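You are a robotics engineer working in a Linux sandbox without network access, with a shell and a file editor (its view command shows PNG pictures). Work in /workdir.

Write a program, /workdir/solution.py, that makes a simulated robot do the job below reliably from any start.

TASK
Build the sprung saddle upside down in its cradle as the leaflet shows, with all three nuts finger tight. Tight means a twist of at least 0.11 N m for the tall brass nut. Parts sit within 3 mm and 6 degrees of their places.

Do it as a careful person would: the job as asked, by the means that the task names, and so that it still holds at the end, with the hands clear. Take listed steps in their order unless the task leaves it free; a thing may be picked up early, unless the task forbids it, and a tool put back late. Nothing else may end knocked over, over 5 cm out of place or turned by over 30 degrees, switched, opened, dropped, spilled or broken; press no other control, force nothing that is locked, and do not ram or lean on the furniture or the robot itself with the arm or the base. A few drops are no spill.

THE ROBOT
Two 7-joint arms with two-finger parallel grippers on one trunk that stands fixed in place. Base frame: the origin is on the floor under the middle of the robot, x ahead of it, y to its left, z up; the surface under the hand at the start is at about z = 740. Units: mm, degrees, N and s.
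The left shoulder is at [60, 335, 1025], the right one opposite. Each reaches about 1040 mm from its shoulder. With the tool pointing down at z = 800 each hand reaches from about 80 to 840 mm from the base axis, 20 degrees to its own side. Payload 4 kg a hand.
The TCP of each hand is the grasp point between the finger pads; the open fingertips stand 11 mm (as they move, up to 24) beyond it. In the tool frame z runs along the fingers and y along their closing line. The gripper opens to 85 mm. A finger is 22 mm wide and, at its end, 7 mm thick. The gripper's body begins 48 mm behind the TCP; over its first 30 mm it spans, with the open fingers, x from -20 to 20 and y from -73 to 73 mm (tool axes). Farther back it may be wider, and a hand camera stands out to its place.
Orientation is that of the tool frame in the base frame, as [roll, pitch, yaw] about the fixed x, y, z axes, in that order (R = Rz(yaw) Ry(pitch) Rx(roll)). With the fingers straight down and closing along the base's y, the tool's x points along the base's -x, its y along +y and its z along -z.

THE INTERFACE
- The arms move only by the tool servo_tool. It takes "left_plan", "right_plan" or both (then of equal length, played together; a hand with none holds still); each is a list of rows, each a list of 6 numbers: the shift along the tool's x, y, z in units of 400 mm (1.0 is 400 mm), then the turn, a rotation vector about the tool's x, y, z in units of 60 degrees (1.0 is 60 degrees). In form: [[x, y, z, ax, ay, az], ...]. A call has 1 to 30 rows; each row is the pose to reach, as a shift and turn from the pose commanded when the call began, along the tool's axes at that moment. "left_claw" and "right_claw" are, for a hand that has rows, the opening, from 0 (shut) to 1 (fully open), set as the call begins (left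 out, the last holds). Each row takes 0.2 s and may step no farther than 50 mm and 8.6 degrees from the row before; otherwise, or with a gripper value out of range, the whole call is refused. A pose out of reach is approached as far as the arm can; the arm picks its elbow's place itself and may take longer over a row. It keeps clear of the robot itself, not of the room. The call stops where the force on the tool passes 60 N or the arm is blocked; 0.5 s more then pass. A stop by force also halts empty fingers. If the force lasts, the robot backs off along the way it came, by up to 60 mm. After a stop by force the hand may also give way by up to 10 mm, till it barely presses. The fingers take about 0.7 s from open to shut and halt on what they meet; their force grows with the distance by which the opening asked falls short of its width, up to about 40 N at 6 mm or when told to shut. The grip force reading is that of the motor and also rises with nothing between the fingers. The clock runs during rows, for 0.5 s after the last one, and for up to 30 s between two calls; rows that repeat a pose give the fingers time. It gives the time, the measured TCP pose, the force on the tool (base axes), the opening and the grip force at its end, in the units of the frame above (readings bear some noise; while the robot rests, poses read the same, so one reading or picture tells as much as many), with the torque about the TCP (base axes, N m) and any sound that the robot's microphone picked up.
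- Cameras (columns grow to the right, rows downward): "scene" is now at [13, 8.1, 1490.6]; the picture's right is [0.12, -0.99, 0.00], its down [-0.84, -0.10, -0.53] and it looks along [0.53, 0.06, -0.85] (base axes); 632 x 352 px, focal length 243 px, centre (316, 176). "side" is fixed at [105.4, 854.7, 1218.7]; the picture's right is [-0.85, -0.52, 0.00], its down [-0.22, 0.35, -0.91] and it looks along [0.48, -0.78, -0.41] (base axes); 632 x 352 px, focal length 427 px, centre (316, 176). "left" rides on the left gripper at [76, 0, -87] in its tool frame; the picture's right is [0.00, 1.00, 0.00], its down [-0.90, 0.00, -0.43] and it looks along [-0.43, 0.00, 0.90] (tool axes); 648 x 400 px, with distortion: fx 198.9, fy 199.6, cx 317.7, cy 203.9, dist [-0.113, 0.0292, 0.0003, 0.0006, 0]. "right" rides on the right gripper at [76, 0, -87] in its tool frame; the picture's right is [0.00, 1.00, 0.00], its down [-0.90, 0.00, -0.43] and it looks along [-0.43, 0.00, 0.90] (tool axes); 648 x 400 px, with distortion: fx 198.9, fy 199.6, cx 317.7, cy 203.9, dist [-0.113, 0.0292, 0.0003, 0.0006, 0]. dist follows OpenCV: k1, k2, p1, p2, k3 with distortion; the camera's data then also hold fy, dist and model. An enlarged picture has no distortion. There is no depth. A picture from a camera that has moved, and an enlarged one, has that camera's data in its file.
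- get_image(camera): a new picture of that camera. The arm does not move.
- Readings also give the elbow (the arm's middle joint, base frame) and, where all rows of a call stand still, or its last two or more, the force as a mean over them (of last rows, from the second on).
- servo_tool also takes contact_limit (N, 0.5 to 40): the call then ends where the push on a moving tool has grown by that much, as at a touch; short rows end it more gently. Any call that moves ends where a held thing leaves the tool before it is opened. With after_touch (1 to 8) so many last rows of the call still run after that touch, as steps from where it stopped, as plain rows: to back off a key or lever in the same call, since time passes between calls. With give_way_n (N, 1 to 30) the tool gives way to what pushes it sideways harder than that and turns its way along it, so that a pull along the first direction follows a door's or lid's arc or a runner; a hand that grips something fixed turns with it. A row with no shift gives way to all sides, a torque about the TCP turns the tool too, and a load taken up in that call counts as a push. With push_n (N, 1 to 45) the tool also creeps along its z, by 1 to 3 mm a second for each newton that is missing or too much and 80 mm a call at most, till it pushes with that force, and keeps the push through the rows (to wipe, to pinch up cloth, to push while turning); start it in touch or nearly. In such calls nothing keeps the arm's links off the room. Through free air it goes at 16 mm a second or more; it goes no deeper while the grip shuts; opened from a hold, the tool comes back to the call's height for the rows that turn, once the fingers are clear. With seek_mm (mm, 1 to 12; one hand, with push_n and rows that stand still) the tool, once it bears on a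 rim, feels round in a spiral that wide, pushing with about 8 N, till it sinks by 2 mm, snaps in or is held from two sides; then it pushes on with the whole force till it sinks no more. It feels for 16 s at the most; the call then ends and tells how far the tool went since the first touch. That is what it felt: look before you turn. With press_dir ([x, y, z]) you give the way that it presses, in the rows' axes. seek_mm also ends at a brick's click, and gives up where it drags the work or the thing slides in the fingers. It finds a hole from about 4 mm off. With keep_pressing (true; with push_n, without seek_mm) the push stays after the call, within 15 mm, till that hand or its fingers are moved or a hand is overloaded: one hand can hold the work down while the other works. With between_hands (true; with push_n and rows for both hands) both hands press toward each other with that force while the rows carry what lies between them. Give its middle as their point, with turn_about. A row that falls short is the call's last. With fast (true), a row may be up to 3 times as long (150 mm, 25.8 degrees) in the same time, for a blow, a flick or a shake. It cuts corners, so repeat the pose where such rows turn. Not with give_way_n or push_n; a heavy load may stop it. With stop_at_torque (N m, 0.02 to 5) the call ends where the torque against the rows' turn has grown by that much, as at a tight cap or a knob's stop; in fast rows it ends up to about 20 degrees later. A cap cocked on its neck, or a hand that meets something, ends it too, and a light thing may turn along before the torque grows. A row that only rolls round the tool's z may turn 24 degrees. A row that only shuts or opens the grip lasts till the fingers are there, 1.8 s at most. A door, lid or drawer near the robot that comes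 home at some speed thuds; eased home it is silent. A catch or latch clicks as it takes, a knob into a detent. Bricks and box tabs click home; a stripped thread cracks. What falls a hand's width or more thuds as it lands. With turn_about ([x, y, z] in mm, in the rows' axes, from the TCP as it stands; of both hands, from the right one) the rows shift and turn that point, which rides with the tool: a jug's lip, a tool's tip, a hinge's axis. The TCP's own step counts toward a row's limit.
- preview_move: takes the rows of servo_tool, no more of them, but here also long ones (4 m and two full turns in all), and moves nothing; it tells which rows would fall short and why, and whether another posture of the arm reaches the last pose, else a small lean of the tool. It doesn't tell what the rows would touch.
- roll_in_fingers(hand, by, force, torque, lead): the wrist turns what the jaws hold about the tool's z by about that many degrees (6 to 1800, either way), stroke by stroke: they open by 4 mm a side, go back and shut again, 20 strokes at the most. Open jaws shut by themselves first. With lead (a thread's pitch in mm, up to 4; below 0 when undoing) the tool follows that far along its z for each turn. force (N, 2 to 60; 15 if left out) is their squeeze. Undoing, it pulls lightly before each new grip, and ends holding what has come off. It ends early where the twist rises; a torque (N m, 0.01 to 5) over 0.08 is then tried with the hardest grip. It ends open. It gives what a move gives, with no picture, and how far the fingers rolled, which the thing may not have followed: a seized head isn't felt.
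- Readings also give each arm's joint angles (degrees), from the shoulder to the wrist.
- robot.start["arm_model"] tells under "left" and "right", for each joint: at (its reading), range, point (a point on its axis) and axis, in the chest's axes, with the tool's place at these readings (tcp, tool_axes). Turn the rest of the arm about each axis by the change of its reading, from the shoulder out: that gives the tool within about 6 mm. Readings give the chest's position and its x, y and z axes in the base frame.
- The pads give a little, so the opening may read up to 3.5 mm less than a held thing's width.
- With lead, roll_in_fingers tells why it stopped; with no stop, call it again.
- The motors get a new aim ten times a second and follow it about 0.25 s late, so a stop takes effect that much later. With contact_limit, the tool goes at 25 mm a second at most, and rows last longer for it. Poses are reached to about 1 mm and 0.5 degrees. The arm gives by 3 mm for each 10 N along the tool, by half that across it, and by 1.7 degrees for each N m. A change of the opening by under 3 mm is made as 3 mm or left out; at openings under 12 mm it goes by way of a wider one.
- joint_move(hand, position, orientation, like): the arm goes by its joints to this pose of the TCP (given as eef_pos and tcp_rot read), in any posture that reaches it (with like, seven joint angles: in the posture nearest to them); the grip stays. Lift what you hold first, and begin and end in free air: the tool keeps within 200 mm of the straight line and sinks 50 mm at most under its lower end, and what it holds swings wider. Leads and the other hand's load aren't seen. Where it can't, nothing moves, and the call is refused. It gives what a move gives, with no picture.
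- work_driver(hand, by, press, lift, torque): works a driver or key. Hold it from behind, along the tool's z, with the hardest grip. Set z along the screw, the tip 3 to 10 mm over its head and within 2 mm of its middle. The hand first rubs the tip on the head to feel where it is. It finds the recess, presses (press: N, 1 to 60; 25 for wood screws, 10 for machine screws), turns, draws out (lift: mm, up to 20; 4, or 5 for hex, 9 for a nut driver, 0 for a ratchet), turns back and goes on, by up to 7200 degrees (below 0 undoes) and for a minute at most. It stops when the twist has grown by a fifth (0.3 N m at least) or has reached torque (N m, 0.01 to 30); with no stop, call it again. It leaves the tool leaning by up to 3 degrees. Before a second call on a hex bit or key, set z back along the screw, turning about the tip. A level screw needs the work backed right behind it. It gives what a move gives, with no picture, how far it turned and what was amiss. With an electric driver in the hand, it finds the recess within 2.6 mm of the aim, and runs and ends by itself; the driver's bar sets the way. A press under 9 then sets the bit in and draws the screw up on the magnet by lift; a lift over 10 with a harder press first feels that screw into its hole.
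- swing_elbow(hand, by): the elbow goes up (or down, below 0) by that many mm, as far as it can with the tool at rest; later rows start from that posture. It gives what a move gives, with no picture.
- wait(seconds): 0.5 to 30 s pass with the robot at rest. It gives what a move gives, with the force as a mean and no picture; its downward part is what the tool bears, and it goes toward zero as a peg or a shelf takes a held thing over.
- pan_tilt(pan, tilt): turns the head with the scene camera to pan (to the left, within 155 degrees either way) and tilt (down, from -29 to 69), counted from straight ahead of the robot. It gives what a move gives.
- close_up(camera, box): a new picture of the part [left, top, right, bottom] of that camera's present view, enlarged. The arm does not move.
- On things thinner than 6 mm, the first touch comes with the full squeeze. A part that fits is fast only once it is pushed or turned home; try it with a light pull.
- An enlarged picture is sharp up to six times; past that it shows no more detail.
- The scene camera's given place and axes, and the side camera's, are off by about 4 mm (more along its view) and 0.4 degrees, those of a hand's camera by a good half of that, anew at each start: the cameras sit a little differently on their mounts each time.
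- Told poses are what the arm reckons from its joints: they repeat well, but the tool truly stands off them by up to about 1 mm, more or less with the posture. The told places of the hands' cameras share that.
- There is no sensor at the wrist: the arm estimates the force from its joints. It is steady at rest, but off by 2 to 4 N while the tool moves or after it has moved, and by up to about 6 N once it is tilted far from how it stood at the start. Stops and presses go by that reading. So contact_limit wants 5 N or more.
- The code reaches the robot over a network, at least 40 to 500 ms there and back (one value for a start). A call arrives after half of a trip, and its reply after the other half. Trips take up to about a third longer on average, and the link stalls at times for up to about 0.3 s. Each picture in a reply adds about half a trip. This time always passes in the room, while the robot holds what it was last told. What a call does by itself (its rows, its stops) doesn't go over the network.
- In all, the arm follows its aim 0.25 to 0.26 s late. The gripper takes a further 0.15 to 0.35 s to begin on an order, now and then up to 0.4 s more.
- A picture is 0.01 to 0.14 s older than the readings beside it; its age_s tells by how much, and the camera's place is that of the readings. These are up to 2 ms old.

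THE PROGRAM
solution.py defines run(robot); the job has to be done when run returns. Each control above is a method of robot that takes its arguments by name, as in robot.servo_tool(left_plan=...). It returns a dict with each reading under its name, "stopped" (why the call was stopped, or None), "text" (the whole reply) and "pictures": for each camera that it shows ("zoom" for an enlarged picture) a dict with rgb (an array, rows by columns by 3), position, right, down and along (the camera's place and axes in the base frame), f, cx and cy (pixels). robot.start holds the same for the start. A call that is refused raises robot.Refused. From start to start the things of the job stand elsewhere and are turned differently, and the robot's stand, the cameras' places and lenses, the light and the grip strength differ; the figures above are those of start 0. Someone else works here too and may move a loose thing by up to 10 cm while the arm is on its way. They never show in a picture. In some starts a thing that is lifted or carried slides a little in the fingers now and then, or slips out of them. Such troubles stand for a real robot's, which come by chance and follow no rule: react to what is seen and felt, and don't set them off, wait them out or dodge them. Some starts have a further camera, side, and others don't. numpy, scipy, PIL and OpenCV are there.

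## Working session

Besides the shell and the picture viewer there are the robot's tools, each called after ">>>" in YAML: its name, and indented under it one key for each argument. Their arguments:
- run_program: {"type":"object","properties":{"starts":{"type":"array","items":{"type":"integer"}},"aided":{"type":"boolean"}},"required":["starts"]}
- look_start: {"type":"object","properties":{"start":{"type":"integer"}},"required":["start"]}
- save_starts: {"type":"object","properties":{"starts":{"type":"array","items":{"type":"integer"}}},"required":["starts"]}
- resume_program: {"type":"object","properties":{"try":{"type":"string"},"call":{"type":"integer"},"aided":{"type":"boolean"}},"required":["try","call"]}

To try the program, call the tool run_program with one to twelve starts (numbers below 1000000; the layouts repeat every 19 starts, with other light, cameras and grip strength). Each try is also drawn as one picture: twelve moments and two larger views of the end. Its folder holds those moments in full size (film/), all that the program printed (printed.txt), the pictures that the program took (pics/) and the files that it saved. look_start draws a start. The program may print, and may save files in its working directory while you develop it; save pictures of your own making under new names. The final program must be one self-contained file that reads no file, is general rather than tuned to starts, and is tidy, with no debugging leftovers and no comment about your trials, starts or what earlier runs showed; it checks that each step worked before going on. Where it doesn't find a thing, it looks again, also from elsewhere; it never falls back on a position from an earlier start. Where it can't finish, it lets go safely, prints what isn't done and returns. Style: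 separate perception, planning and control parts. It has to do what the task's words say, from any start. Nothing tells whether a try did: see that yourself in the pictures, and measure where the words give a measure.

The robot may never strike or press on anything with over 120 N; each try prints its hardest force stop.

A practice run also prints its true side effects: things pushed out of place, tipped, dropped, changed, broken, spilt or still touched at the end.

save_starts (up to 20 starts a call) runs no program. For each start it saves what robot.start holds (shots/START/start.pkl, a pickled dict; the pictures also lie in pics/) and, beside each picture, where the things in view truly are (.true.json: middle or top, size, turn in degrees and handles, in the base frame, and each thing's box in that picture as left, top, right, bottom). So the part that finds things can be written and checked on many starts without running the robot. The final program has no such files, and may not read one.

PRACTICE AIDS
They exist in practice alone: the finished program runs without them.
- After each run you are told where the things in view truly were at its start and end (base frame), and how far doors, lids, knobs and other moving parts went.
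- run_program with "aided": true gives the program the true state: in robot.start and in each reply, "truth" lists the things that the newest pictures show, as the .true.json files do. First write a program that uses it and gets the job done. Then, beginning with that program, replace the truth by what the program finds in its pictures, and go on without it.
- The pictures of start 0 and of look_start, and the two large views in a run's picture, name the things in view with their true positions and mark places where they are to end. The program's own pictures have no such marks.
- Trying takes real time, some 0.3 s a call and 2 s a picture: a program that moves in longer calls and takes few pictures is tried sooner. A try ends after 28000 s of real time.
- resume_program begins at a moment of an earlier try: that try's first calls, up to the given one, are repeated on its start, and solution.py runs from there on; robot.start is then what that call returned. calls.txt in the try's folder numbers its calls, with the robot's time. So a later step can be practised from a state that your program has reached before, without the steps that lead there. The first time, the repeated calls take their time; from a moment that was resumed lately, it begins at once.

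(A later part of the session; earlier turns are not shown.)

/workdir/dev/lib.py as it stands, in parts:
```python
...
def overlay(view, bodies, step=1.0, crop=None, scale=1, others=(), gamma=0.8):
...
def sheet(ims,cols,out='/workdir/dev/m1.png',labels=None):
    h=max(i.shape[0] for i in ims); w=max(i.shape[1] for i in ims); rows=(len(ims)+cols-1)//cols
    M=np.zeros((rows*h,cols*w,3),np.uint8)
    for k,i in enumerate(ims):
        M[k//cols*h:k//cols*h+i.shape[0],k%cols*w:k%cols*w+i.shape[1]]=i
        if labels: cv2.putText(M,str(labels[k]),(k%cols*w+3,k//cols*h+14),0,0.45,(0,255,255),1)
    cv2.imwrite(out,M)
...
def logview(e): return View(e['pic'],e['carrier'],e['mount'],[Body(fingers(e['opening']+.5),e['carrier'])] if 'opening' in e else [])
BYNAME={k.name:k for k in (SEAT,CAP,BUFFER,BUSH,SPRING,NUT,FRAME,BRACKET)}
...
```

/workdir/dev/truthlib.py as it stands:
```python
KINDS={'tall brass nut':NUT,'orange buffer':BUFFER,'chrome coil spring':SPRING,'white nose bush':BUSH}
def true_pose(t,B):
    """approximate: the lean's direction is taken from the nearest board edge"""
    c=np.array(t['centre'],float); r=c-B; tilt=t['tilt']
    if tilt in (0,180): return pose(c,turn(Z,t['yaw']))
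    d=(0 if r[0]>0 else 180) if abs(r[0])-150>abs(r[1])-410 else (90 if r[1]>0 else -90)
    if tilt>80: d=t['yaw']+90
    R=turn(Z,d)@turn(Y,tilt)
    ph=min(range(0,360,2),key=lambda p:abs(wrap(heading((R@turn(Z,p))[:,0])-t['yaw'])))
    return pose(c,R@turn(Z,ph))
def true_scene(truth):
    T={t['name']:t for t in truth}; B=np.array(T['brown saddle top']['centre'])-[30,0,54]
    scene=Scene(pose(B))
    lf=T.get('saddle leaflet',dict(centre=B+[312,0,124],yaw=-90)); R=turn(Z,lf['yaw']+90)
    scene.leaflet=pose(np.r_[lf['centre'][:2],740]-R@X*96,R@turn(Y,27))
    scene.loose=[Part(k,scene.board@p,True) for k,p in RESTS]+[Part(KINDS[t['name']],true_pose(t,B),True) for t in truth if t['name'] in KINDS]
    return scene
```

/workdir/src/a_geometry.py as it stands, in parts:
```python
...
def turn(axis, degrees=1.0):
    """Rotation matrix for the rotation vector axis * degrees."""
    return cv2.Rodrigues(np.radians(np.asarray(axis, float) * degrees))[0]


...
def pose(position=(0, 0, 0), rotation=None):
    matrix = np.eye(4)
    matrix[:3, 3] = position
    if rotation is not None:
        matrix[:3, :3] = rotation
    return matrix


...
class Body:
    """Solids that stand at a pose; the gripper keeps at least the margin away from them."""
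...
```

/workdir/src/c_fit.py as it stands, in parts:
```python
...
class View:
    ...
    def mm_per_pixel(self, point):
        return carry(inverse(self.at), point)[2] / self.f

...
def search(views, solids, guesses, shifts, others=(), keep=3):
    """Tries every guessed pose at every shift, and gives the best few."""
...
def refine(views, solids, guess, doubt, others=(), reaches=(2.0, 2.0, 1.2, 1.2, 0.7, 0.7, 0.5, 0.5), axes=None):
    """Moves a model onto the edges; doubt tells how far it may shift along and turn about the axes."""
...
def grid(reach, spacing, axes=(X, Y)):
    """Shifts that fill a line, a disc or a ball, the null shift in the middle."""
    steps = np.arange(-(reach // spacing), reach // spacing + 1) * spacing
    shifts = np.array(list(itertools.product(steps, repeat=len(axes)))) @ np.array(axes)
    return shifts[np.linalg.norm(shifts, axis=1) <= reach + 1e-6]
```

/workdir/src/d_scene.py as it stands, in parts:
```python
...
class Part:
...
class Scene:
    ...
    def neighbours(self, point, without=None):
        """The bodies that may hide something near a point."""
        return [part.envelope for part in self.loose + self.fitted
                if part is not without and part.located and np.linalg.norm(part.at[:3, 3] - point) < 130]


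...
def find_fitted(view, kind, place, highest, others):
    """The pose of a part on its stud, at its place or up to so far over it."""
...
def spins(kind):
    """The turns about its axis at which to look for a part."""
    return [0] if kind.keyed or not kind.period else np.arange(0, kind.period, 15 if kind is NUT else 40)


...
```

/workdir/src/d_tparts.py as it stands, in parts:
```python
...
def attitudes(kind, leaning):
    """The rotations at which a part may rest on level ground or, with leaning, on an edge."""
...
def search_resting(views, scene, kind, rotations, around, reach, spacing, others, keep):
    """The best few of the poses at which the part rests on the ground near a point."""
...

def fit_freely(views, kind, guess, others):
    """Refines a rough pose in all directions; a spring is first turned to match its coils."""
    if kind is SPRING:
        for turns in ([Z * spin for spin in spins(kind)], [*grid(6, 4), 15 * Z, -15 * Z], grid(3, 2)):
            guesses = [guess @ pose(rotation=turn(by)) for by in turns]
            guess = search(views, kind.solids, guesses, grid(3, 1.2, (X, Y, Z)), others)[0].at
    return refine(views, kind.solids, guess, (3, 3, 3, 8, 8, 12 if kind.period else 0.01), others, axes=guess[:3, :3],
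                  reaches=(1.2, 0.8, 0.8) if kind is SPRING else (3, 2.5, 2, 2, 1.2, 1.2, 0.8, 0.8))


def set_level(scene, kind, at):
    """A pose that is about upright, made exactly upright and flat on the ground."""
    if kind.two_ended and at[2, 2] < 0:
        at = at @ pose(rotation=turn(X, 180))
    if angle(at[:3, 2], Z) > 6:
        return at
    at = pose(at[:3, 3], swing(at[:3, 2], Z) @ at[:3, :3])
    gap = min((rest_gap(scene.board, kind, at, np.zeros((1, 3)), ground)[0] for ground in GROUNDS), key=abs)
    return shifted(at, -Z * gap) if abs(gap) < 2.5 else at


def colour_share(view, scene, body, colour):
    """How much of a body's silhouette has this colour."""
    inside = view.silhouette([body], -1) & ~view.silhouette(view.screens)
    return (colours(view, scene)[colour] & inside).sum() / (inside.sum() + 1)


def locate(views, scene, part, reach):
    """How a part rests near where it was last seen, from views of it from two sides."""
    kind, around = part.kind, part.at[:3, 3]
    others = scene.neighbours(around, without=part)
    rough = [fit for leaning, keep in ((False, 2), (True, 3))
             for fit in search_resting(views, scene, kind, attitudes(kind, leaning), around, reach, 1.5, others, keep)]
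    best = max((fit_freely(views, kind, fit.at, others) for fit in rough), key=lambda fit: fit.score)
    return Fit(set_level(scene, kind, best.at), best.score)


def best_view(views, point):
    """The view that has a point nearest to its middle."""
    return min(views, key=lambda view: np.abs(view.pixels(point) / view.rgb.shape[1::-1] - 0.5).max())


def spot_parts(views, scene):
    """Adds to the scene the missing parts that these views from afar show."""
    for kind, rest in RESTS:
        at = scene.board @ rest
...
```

```bash
cd /workdir/dev; python3 - <<'E'
import re
p='/workdir/src/d_tparts.py'; s=open(p).read()
a=s.index('def fit_freely'); b=s.index('def colour_share')
s=s[:a]+'''def fit_freely(views, kind, guess, others):
    """Refines a rough pose in all directions; a spring is first turned to match its coils."""
    if kind is SPRING:
        for turns in ([Z * spin for spin in spins(kind)], [*grid(6, 4), 15 * Z, -15 * Z], grid(3, 2)):
            guesses = [guess @ pose(rotation=turn(by)) for by in turns]
            guess = search(views, kind.solids, guesses, grid(3, 1.2, (X, Y, Z)), others)[0].at
    return refine(views, kind.solids, guess, (3, 3, 3, 8, 8, 12 if kind.period else 0.01), others, axes=guess[:3, :3],
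                  reaches=(1.2, 0.8, 0.8) if kind is SPRING else (3, 2.5, 2, 2, 1.2, 1.2, 0.8, 0.8))


def fit_level(views, kind, guess, others):
    """Refines a rough pose at which the part rests flat on the ground."""
    if kind is SPRING:
        for turns in (spins(kind), (-20, -10, 0, 10, 20)):
            guesses = [guess @ pose(rotation=turn(Z, by)) for by in turns]
            guess = search(views, kind.solids, guesses, grid(3, 0.8), others)[0].at
    lying = abs(guess[2, 2]) < 0.5
    return refine(views, kind.solids, guess, (3, 3, 0.3, 0.01, 0.01, 12 if kind.period or lying else 0.01), others,
                  reaches=(1.2, 0.8, 0.8) if kind is SPRING else (3, 2.5, 2, 2, 1.2, 1.2, 0.8, 0.8))


'''+s[b:]
a=s.index('def locate'); b=s.index('def best_view')
s=s[:a]+'''def locate(views, scene, part, reach):
    """How a part rests near where it was last seen, from views of it from two sides."""
    kind, around = part.kind, part.at[:3, 3]
    others = scene.neighbours(around, without=part)

    def rough(leaning):
        return search_resting(views, scene, kind, attitudes(kind, leaning), around, reach, 1.5, others, 3)

    level = max((fit_level(views, kind, fit.at, others) for fit in rough(False)), key=lambda fit: fit.score)
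    leaning = [fit_freely(views, kind, fit.at, others) for fit in rough(True) + [level]]
    leaning = [fit for fit in leaning if 0.1 < abs(fit.at[2, 2]) < 0.985 and fit.score > level.score + 0.02]
    best = max([level, *leaning], key=lambda fit: fit.score)
    if kind.two_ended and best.at[2, 2] < 0:
        best.at = best.at @ pose(rotation=turn(X, 180))
    return best


'''+s[b:]
open(p,'w').write(s)
E
python3 t12.py coi
```

```text
start19 coil s 0.42 [-1.02  0.83 -0.7 ] tilt 17.9/20 2.6s 
start19 coil s 0.43 [ 0.26 -0.01 -0.18] tilt 0.0/0 2.5s 
start20 coil s 0.37 [0.16 0.59 0.05] tilt 0.0/0 2.5s 
start20 coil s 0.40 [-0.14  0.47 -0.09] tilt 0.0/0 2.3s 
start22 coil s 0.44 [-0.3   0.19  0.15] tilt 0.0/0 2.6s 
start22 coil s 0.48 [-0.02 -0.03 -0.01] tilt 0.0/0 2.7s 
start23 coil s 0.34 [-0.24  0.06  0.17] tilt 0.0/0 2.1s 
start23 coil s 0.35 [ 0.27 -0.58 -0.15] tilt 0.0/0 2.0s 
start24 coil s 0.43 [-0.28 -0.6  -0.03] tilt 0.0/0 2.2s 
start24 coil s 0.43 [ 0.23  0.12 -1.74] tilt 20.1/20 2.1s 
start25 coil s 0.41 [-0.09  0.84 -1.24] tilt 16.0/15 2.6s 
start25 coil s 0.35 [-0.72  0.23 -1.  ] tilt 20.2/22 2.3s 
start26 coil s 0.38 [-0.78 -0.69  0.09] tilt 17.7/19 2.6s 
start26 coil s 0.49 [-0.    0.9   0.15] tilt 0.0/0 2.8s 
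start29 coil s 0.41 [ 0.27  0.02 -0.01] tilt 0.0/0 2.8s 
start29 coil s 0.39 [0.53 0.53 0.12] tilt 0.0/0 2.7s 
start31 coil s 0.37 [ 0.62 -1.73 -1.33] tilt 13.9/16 2.4s BAD
start31 coil s 0.38 [0.17 0.14 0.81] tilt 90.0/90 1.9s 
start35 coil s 0.38 [-0.81 -0.3  -1.05] tilt 16.4/18 2.0s 
start35 coil s 0.43 [ 0.68  0.35 -0.24] tilt 0.0/0 2.1s 
```

```bash
cd /workdir/dev; python3 t12.py; cat t11.py; cat t1.py; ls ../runs; sed -n 1,200p ../runs/015_start42/printed.txt | cut -c1-220
```

```text
start19 coil s 0.40 [-1.49 -0.08 -1.08] tilt 16.0/20 2.5s BAD
start20 nut 0.73 [-0.46  0.68 -0.88] tilt 39.5/39 2.4s 
start22 nut 0.71 [ 0.15  0.23 -0.48] tilt 44.1/44 1.8s 
start24 buffer 0.56 [ 0.78 -0.12 -0.28] tilt 90.0/90 1.2s 
start24 coil s 0.40 [ 0.61 -0.53 -0.82] tilt 18.1/20 2.3s 
start25 coil s 0.39 [ 0.21 -0.1   0.04] tilt 15.5/15 2.7s 
start25 coil s 0.34 [-1.29 -0.12 -1.22] tilt 15.1/22 2.4s BAD
start25 nut 0.58 [-0.02  0.62 -0.98] tilt 90.0/90 1.9s 
start26 buffer 0.69 [-0.09  0.49  0.45] tilt 90.0/90 1.2s 
start26 coil s 0.39 [-0.68 -1.22 -0.03] tilt 17.9/19 2.0s 
start29 nut 0.60 [ 0.16  0.62 -1.05] tilt 90.0/90 2.5s 
start31 coil s 0.36 [ 0.07 -0.92 -0.24] tilt 15.4/16 2.6s 
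start31 coil s 0.39 [ 0.36 -0.18  0.75] tilt 90.0/90 2.6s 
start31 nut 0.74 [-0.18  0.44  0.16] tilt 90.0/90 2.3s 
start35 coil s 0.38 [-0.01 -0.31 -0.35] tilt 18.1/18 2.1s 
exec(open('lib.py').read())
HM=pickle.load(open('headmounts.pkl','rb'))
_sr=search_resting; _s=search
for D in logs():
    tr=true_scene(D['truth']); sc=Scene(tr.board); m,sc.leaflet=HM[D['name']]; out=''
    V=[headview(e,m) for e in D['log'] if e['tag'] in('tile','board')]; t=time.time()
    out=' '.join('%.2f'%search([best_view(V,(sc.board@r)[:3,3])],k.solids,[sc.board@r],grid(4,1))[0].score for k,r in RESTS)+' empty '+' '.join('%.2f'%search([best_view(V,(sc.board@r)[:3,3]-[70,0,0])],k.solids,[shifted(sc.board@r,[-70,0,0])],grid(4,1))[0].score for k,r in RESTS[::2])
    V=V[1:]; sc.loose=tr.loose[:6]
    spot_parts(V,sc); out+=' |'
    for p in sc.loose[6:]:
        d,q=min(((np.linalg.norm(p.at[:3,3]-q.at[:3,3]),q) for q in tr.loose),key=lambda x:x[0])
        out+=f' {p.kind.name[:3]}:'+(f'{d:.0f}' if q.kind is p.kind and d<25 else 'X'+str((p.at[:3,3]-sc.board[:3,3]).round().tolist()))
    miss=[(q.kind.name,(q.at[:3,3]-sc.board[:3,3]).round().tolist()) for q in tr.loose if not any(p.kind is q.kind and np.linalg.norm(p.at[:3,3]-q.at[:3,3])<25 for p in sc.loose)]
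    print(D['name'][4:],out,miss or '','%.1f'%(time.time()-t))
from lib import *
for s in map(int,sys.argv[1:]):
    scene=true_scene(layout(s)); t0=time.time(); print('== layout',s,scene.board[:3,3],len(scene.loose))
    for step in STEPS:
        parts=[p for p in scene.loose if p.kind is step.kind]
        if not parts: print('  missing',step); continue
        part=parts[0]
        for k in range(3):
            t1=time.time(); p=plan_fitting(scene,part,step,dict(right=0,left=.3)); how='fit'
            if p is None: p=plan_standing(scene,part,step,dict(right=0,left=.3)); how='stand'
            if p is None: print('  !!!',step,part.at[:3,3]-scene.board[:3,3],round(part.tilt)); break
            hold=inverse(p.pick)@part.at; to=p.put@hold
            if how=='stand' or p.cost>6 or '-v' in sys.argv[0]: print(f'  {str(step):36s}',how,p.side,part.at[:3,3]-scene.board[:3,3],f'tilt {part.tilt:.0f} cost {p.cost:.1f} lean {angle(p.pick[:3,2],-Z):.0f}/{angle(p.put[:3,2],-Z):.0f} open {p.opening} drop {p.drop} endtilt {angle(to[:3,2],Z):.0f}',hold[:3,3],f'{time.time()-t1:.1f}s')
            if how=='fit': break
            part.at=pose(np.r_[to[:2,3],749+part.kind.high])
        scene.loose.remove(part); part.at=scene.saddle@step.place; scene.fitted.append(part)
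    print('  time',round(time.time()-t0,1))
002_start0
003_start0
004_start1
005_start4
006_start21
006_start28
007_start19
007_start20
007_start22
007_start23
007_start24
007_start25
007_start26
007_start29
007_start31
007_start35
008_start0
009_start0
009_start19
010_start19
011_start19
012_start19
013_start23
014_start42
015_start42
016_start42
B [475.  95. 749.] 13
left pads 0.81 saddle 0.81 [-0.59 -0.11 -0.14 -0.    0.02 -0.04] [-0.03 -0.13  0.06 -0.08  0.02  0.03]
right pads 0.77 saddle 0.77 [ 0.2   0.27  0.45  0.01 -0.01 -0.05] [-0.06 -0.   -0.04 -0.01  0.05  0.05]
-- spring seat on the far rear stud right 6.6 t 48.1
   pre 0.35 [ 0.46  0.18 -0.1 ]
   down None [-0.1  -0.26  0.34  0.1  -0.1  -0.1 ]
   grip 44.5 34.7 [-0.1  1.3  1.3] [-0.03 -0.19  0.04  0.1  -0.1  -0.1 ]
   shut 0.34 [ 0.13  0.03 -0.  ] [-0.    0.39  0.  ]
   lift None 44.5
   held 0.37 [-0.   -0.07  0.15] [-0.    0.19  0.  ] 44.5
   stud 0.69 [ 0.24  0.1   0.   -0.    0.    0.  ]
   over [ 0.16  0.46  0.24  0.1   0.11 -0.  ] [-1.1  0.7  0.9]
   down False [ 0.11  0.31 -4.46  0.1   0.11 -0.  ] [-1.6  0.1  0.2]
   truth [([560.0, 17.0, 793.0], 0)] [560.37  17.29 793.05]
-- spring seat on the near rear stud right 6.6 t 77.6
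   pre 0.32 [ 0.24  0.24 -0.07]
   down None [-0.83 -0.07  0.37 -0.    0.2   0.1 ]
   grip 44.5 34.6 [-0.9  0.6  0.6] [-0.55  0.07 -0.33  0.1   0.1   0.2 ]
   shut 0.34 [-0.03  0.    0.  ] [-0.    0.38  0.  ]
   lift None 44.5
   held 0.39 [-0.    0.04  0.17] [-0.    0.49  0.  ] 44.5
   stud 0.63 [ 0.22  0.08  0.   -0.    0.    0.  ]
   over [-0.12 -0.3   0.1   0.    0.01 -0.  ] [ 0.7 -0.1  0. ]
   down False [-0.12 -0.45 -3.99  0.    0.   -0.1 ] [0.5 0.9 1.3]
   truth [([450.0, 17.0, 793.0], 0)] [450.35  17.36 793.04]
-- buffer on the far rear stud right 1.0 t 104.6
   pre 0.7 [0.57 0.01 0.13]
   down None [-0.15 -0.12  0.04 -0.2  -0.    0.  ]
   grip 22.7 34.5 [-1.5  1.2  1.6] [-0.15 -0.12 -0.06 -0.2  -0.    0.  ]
   shut 0.63 [-0.    0.06  0.  ] [-0.  -0.4 -0. ]
   lift None 22.7
   held 0.58 [-0.   -0.02  0.02] [0.01 0.04 0.  ] 22.7
   stud 0.62 [ 0.1   0.45  0.   -0.    0.    0.  ]
   over [ 0.3  -0.   -0.38  0.09  0.09  0.  ] [-0.8  1.1  0.7]
   down False [-0.15 -0.03  0.02  0.09  0.09  0.  ] [-1.9  0.6  4.6]
   truth [([560.0, 17.0, 815.0], 0)] [560.23  17.63 815.05]
-- buffer on the near rear stud right 1.0 t 130.0
   pre 0.66 [0.26 0.31 0.12]
   down None [ 0.09 -0.18 -0.77  0.1   0.1  -0.2 ]
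   grip 22.7 35.2 [-0.4  0.9 -0.7] [-0.05  0.24 -0.77 -0.2  -0.1   0.2 ]
   shut 0.54 [ 0.1   0.07 -0.  ] [-0.01 -0.26 -0.  ]
   lift None 22.7
   held 0.57 [0.   0.   0.11] [-0.01 -0.   -0.  ] 22.7
   stud 0.63 [-0.03  0.12  0.   -0.    0.   -0.  ]
   over [ 0.23  0.34 -0.09 -0.01 -0.03 -0.  ] [-1.2  1.1  1. ]
   down False [ 0.59 -0.02  0.01  0.09 -0.03 -0.  ] [-0.5  1.3  4. ]
   truth [([450.0, 18.0, 815.0], 0)] [450.1   17.39 815.04]
-- coil spring on the far rear stud right 0.7 t 154.8
   pre 0.4 [0.07 0.64 0.04]
   down None [-0.   -0.45 -0.13 -0.   -0.1  -0.3 ]
   grip 40.3 34.6 [0.9 1.9 0.5] [-0.02 -0.09 -0.13 -0.   -0.1  -0.3 ]
   shut 0.44 [ 0.17 -0.04 -0.  ] [-0.   -0.16  0.  ]
   lift None 40.3
   held 0.42 [ 0.   -0.01 -0.23] [-0.   -0.22  0.  ] 40.3
   stud 0.76 [ 0.03  0.19  0.   -0.    0.   -0.  ]
   over [ 0.04 -0.49  0.01 -0.1   0.18  0.  ] [-1.8  1.3 -1.6]
   down False [ 0.15 -0.08 -0.09 -0.1   0.08  0.  ] [-0.8  0.8  4. ]
   truth [([560.0, 17.0, 816.0], 0), ([560.0, 17.0, 793.0], 0)] [560.16  17.38 816.05]
-- coil spring on the near rear stud right 0.7 t 183.2
   pre 0.46 [0.73 0.08 0.05]
   down None [ 0.3   0.13 -0.22 -0.    0.   -0.  ]
   grip 41.9 35.0 [-1.3  1.   1.1] [ 0.3   0.13 -0.22  0.1  -0.   -0.  ]
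   shut 0.45 [ 0.03  0.03 -0.  ] [-0.    0.24 -0.  ]
   lift None 41.9
   held 0.44 [ 0.   -0.06 -0.07] [ 0.   -0.08 -0.  ] 41.9
   stud 0.75 [-0.14  0.55  0.   -0.    0.   -0.  ]
   over [ 0.28 -0.1   0.28  0.1   0.01  0.1 ] [-0.8 -0.1 -0.3]
   down False [-0.36 -0.31 -0.12 -0.   -0.09  0.1 ] [-2.  -0.6  4.6]
   truth [([450.0, 17.0, 793.0], 0), ([449.0, 17.0, 816.0], 0)] [449.99  17.83 816.03]
-- spring cap on the far rear stud right 1.7 t 210.9
   pre 0.38 [ 0.55  0.03 -0.1 ]
   down None [-0.56 -0.02  0.14  0.1  -0.2   0.  ]
   grip 44.5 34.0 [-1.4 -0.6  0.9] [ 0.25 -0.32 -0.16 -0.2  -0.2  -0.  ]
   shut 0.46 [ 0.05  0.05 -0.  ] [ 0.    0.31 -0.  ]
   lift None 44.5
   held 0.46 [-0.   -0.03 -0.01] [ 0.    0.13 -0.  ] 44.5
   stud 0.67 [-0.1   0.26  0.   -0.    0.    0.  ]
   over [ 0.13 -0.13  0.25 -0.01  0.11  0.  ] [-0.5  0.6  0.3]
   down False [ 0.34  0.11 -0.05 -0.11  0.11  0.  ] [-1.5  0.6  4.9]
   truth [([560.0, 17.0, 838.0], 0)] [560.03  17.44 838.25]
-- spring cap on the near rear stud right 1.8 t 235.7
   pre 0.37 [ 0.58  0.1  -0.13]
   down None [ 0.5   0.14  0.01 -0.1  -0.    0.2 ]
   grip 44.5 34.5 [0.3 1.1 1.2] [ 0.41  0.11 -0.09 -0.1  -0.    0.2 ]
   shut 0.46 [-0.43 -0.    0.  ] [-0.    1.17  0.  ]
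   lift None 44.5
   held 0.45 [-0.    0.    0.03] [-0.   -0.06  0.  ] 44.5
   stud 0.62 [-0.04  0.22  0.   -0.    0.   -0.  ]
   over [ 0.24 -0.05  0.06 -0.01  0.12  0.  ] [-1.1  1.2 -0.9]
   down False [ 0.31  0.02  0.16 -0.01  0.02  0.  ] [-0.8 -0.4  4.1]
   truth [([450.0, 17.0, 838.0], 0)] [450.08  17.49 838.23]
-- nose bush on the nose stud left 4.0 t 262.3
   pre 0.67 [-0.47 -0.08 -0.07]
   down None [-0.04  0.53 -0.01  0.    0.    0.1 ]
   grip 22.1 34.9 [-0.1 -0.1  0.8] [-0.04  0.53 -0.21  0.    0.    0.1 ]
   shut 0.47 [-0.32  0.04  0.  ] [-0.   -1.51 -0.  ]
   lift None 22.1
   held 0.45 [-0.   -0.06  0.04] [-0.    0.03 -0.  ] 22.1
   stud 0.7 [-0.13 -0.01  0.    0.    0.    0.  ]
   over [ 0.09  0.52  0.22 -0.2   0.09 -0.  ] [-1.3 -1.3 -0.2]
   down False [ 0.17 -0.33 -0.28 -0.1   0.09 -0.1 ] [-1.1  1.1  5.7]
   truth [([505.0, 194.0, 800.0], 0)] [504.37 192.86 799.45]
-- rail frame on its studs left 0.9 t 295.5
   pre 0.65 [-0.42 -0.53 -0.33]
   down None [-0.08 -0.33  0.03 -0.1  -0.1  -0.  ]
   grip 49.6 34.3 [0.2 0.2 0.2] [ 0.02 -0.33 -0.27 -0.1   0.   -0.1 ]
   shut 0.51 [-0.04  0.05  0.  ] [ 0.   -0.08 -0.01]
   lift None 49.6
   held 0.56 [ 0.   -0.04  0.63] [-0.   -0.08  0.  ] 49.6
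   stud 0.47 [-0.02 -0.22  0.04 -0.   -0.   -0.09]
   over [ 0.16 -0.46 -0.07  0.   -0.12 -0.28] [-0.4 -1.6 -1.4]
   down False [ 0.26 -0.36 -0.77  0.   -0.12  0.22] [-1.2 -0.3  4.8]
   truth [([505.0, 105.0, 830.0], 0)] [504.24  16.61 841.49]
-- reflector bracket on its studs left 0.9 t 321.2
   pre 0.45 [-0.17 -0.6  -0.07]
   down None [ 0.37  0.3   0.72  0.2  -0.1   0.2 ]
   grip 10.9 35.0 [-0.2  0.6  1.2] [ 0.27  0.2   0.72  0.2  -0.2   0.2 ]
   shut 0.32 [ 0.34  0.23 -0.  ] [ 0.01  0.4  -0.  ]
   lift None 10.9
   held 0.34 [ 0.   -0.04  0.17] [-0.   -0.12  0.01] 10.9
   stud 0.51 [-0.04 -0.04  0.   -0.    0.   -0.  ]
   over [ 0.58  0.1   0.13  0.07  0.04 -0.13] [-1.   0.6 -0.1]
   down False [-0.02  0.2  -0.87 -0.03  0.04 -0.13] [-1.2  0.8  4.4]
   truth [([504.0, 16.0, 863.0], 0)] [504.34  16.83 844.95]
-- nut on the far rear stud right 3.7 t 350.0
   pre 0.6 [0.35 0.12 0.06]
   down None [-0.37  0.08 -0.65  0.    0.    0.1 ]
   grip 14.1 35.1 [0.5 1.7 0.5] [-0.27  0.09  0.15 -0.    0.1   0.1 ]
   shut 0.58 [-0.37  0.22 -0.  ] [-0.   -0.29  0.  ]
   lift None 14.1
HITCH the right arm does not get to its aim [538.6   5.7 903.5]
[{'name': 'tall brass nut', 'centre': [700.0, -95.0, 747.0], 'size': [14.0, 16.0, 11.0], 'yaw': -13.0, 'tilt': 90, 'foot_top_z': [740.0, 754.0]}]
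-- nut on the far rear stud right 2.7 t 386.9
   pre 0.62 [0.05 0.39 0.06]
   down None [-0.    0.45  0.04  0.   -0.3   0.1 ]
   grip 14.1 34.5 [-1.2  0.9  0.8] [ 0.07  0.39 -0.06 -0.1   0.2   0.  ]
   shut 0.54 [-0.29  0.18 -0.  ] [-0.   -0.22  0.  ]
   lift None 14.1
   held 0.5 [ 0.   -0.13  0.04] [-0.    0.24  0.  ] 14.1
   stud 0.55 [0.26 0.34 0.   0.   0.   0.  ]
   over [-0.22 -0.04  0.49 -0.1   0.2   0.  ] [-1.5  1.9  0.2]
   tip None [ 0.12  0.16  5.89 -0.2   0.2   0.  ] [-0.6  0.8  1.7]
   roll time: 455.9 | None | ['stopped', 'text', 'time', 'chest position', 'chest axes', 'head pan, tilt', 'fingers rolled', 'strokes', 'truth', 'pictures'] [  -0.56    0.46   -3.71    0.64   -0.63 -179.9 ] 22.1 [-0.2  0
time: 455.9
left_eef_pos: [200.1, 521.0, 1129.0]
left_tcp_rot: [179.8, 0.2, 52.9]
left_ft_force: [-1.6, -0.9, -0.5]
left_mean force: [-1.63, -0.8, -0.56]
left_moment: [0.21, -0.26, -0.09]
left_grip_width: 20.0
left_grip_force: 0.1
left_joint angles: [-15.7, -13.3, 28.5, 101.2, 6.1, 90.7, -9.2]
left_elbow: [-32.1, 310.0, 1435.0]
right_eef_pos: [560.4, 17.2, 878.8]
right_tcp_rot: [-179.5, -0.2, -134.9]
right_ft_force: [-0.2, 0.1, 0.0]
right_mean force: [-0.15, 0.08, -0.05]
right_moment: [-0.11, 0.01, -0.07]
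right_grip_width: 22.1
right_grip_force: 0.0
right_joint angles: [49.9, 51.3, 33.6, 63.3, -26.4, 72.6, -153.8]
right_elbow: [277.9, -80.9, 1284.9]
chest position: [0.1, -0.0, 1024.7]
chest axes: [[1.0, 0.0, 0.0], [0.0, 1.0, 0.0], [0.0, 0.0, 1.0]]
head pan, tilt: [0.0, 54.9]
fingers rolled: 720.0
strokes: 5
   roll time: 528.3 | None | ['stopped', 'text', 'time', 'chest position', 'chest axes', 'head pan, tilt', 'fingers rolled', 'strokes', 'truth', 'pictures'] [  -0.56    0.17   -2.31    0.8    -0.28 -169.5 ] 22.1 [0.4 0.1
   roll time: 580.5 | the twist at the wrist rose to the torque asked for | ['stopped', 'text', 'time', 'chest position', 'chest axes', 'head pan, tilt', 'fingers rolled', 'strokes', 'truth', 'pictures'] [ -0.22   0.38  
   truth [([561.0, 17.0, 854.0], 0)] [560.38  17.52 854.05]
-- nut on the near rear stud None None t 582.1
Traceback (most recent call last):
  File "solution.py", line 1217, in run
    try: run2(robot)
         ~~~~^^^^^^^
  File "solution.py", line 1314, in run2
    try: do(step,part); break
         ~~^^^^^^^^^^^
  File "solution.py", line 1252, in do
    arm=rig.arms[plan.side]
                 ^^^^^^^^^
AttributeError: 'NoneType' object has no attribute 'side'
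```

```bash
cd /workdir/dev; cat > t13.py <<'E'
exec(open('lib.py').read())
L=pickle.load(open('/workdir/runs/015_start42/log.pkl','rb')); fitted=[]; ims=[]; lab=[]
A=[e for e in L if e['tag']=='after']
for e in L:
    if e['tag']=='rolled': e.update(kind='nut',at=A[-1]['at'],opening=22)
    if e['tag'] not in('after','rolled'): continue
    v=logview(e); k=BYNAME[e['kind']]
    others=[p.envelope for p in fitted]; t=time.time()
    f=find_fitted(v,k,e['at'],14,others)
    print(e['tag'],k.name,'%.2f'%f.score,f.at[:3,3]-e['at'][:3,3],'%.1f'%(time.time()-t))
    ims.append(overlay(v,[Body(k.solids,f.at)],step=8*v.mm_per_pixel(f.at[:3,3]),scale=.5,others=others)); lab.append(e['tag'])
    if e['tag']=='after': fitted.append(Part(k,e['at'],True))
sheet(ims,4,labels=lab)
E
python3 t13.py; grep "roll time" ../runs/015_start42/printed.txt | cut -c200-
```

```text
after spring seat 0.32 [-0.04 -0.7  -0.97] 0.2
after spring seat 0.37 [-0.68 -0.03 -2.51] 0.2
after buffer 0.59 [0.09 0.06 0.7 ] 0.1
after buffer 0.41 [-0.07  0.13 -1.88] 0.1
after coil spring 0.47 [ 0.01 -0.03 -0.33] 0.2
after coil spring 0.41 [-0.68 -0.06  0.9 ] 0.2
after spring cap 0.58 [ 0.01  0.04 -0.35] 0.1
after spring cap 0.56 [ 0.55  0.1  -0.14] 0.2
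after nose bush 0.71 [ 0.05  0.6  -1.09] 0.1
after rail frame 0.33 [ 0.03 -0.61 -0.5 ] 0.1
after reflector bracket 0.37 [ 0.03 -0.69  0.24] 0.1
rolled nut 0.71 [0.64 0.02 4.1 ] 0.2
rolled nut 0.70 [0.55 0.18 0.5 ] 0.1
rolled nut 0.65 [ 0.14 -0.66 -0.08] 0.2
after nut 0.61 [ 0.06  0.69 -2.18] 0.1
179.9 ] 22.1 [-0.2  0.1  0. ]
169.5 ] 22.1 [0.4 0.1 0. ]
es'] [ -0.22   0.38  -0.41  -0.72  -0.48 123.  ] 22.1 [ 0.  -1.3 -0.8]
```

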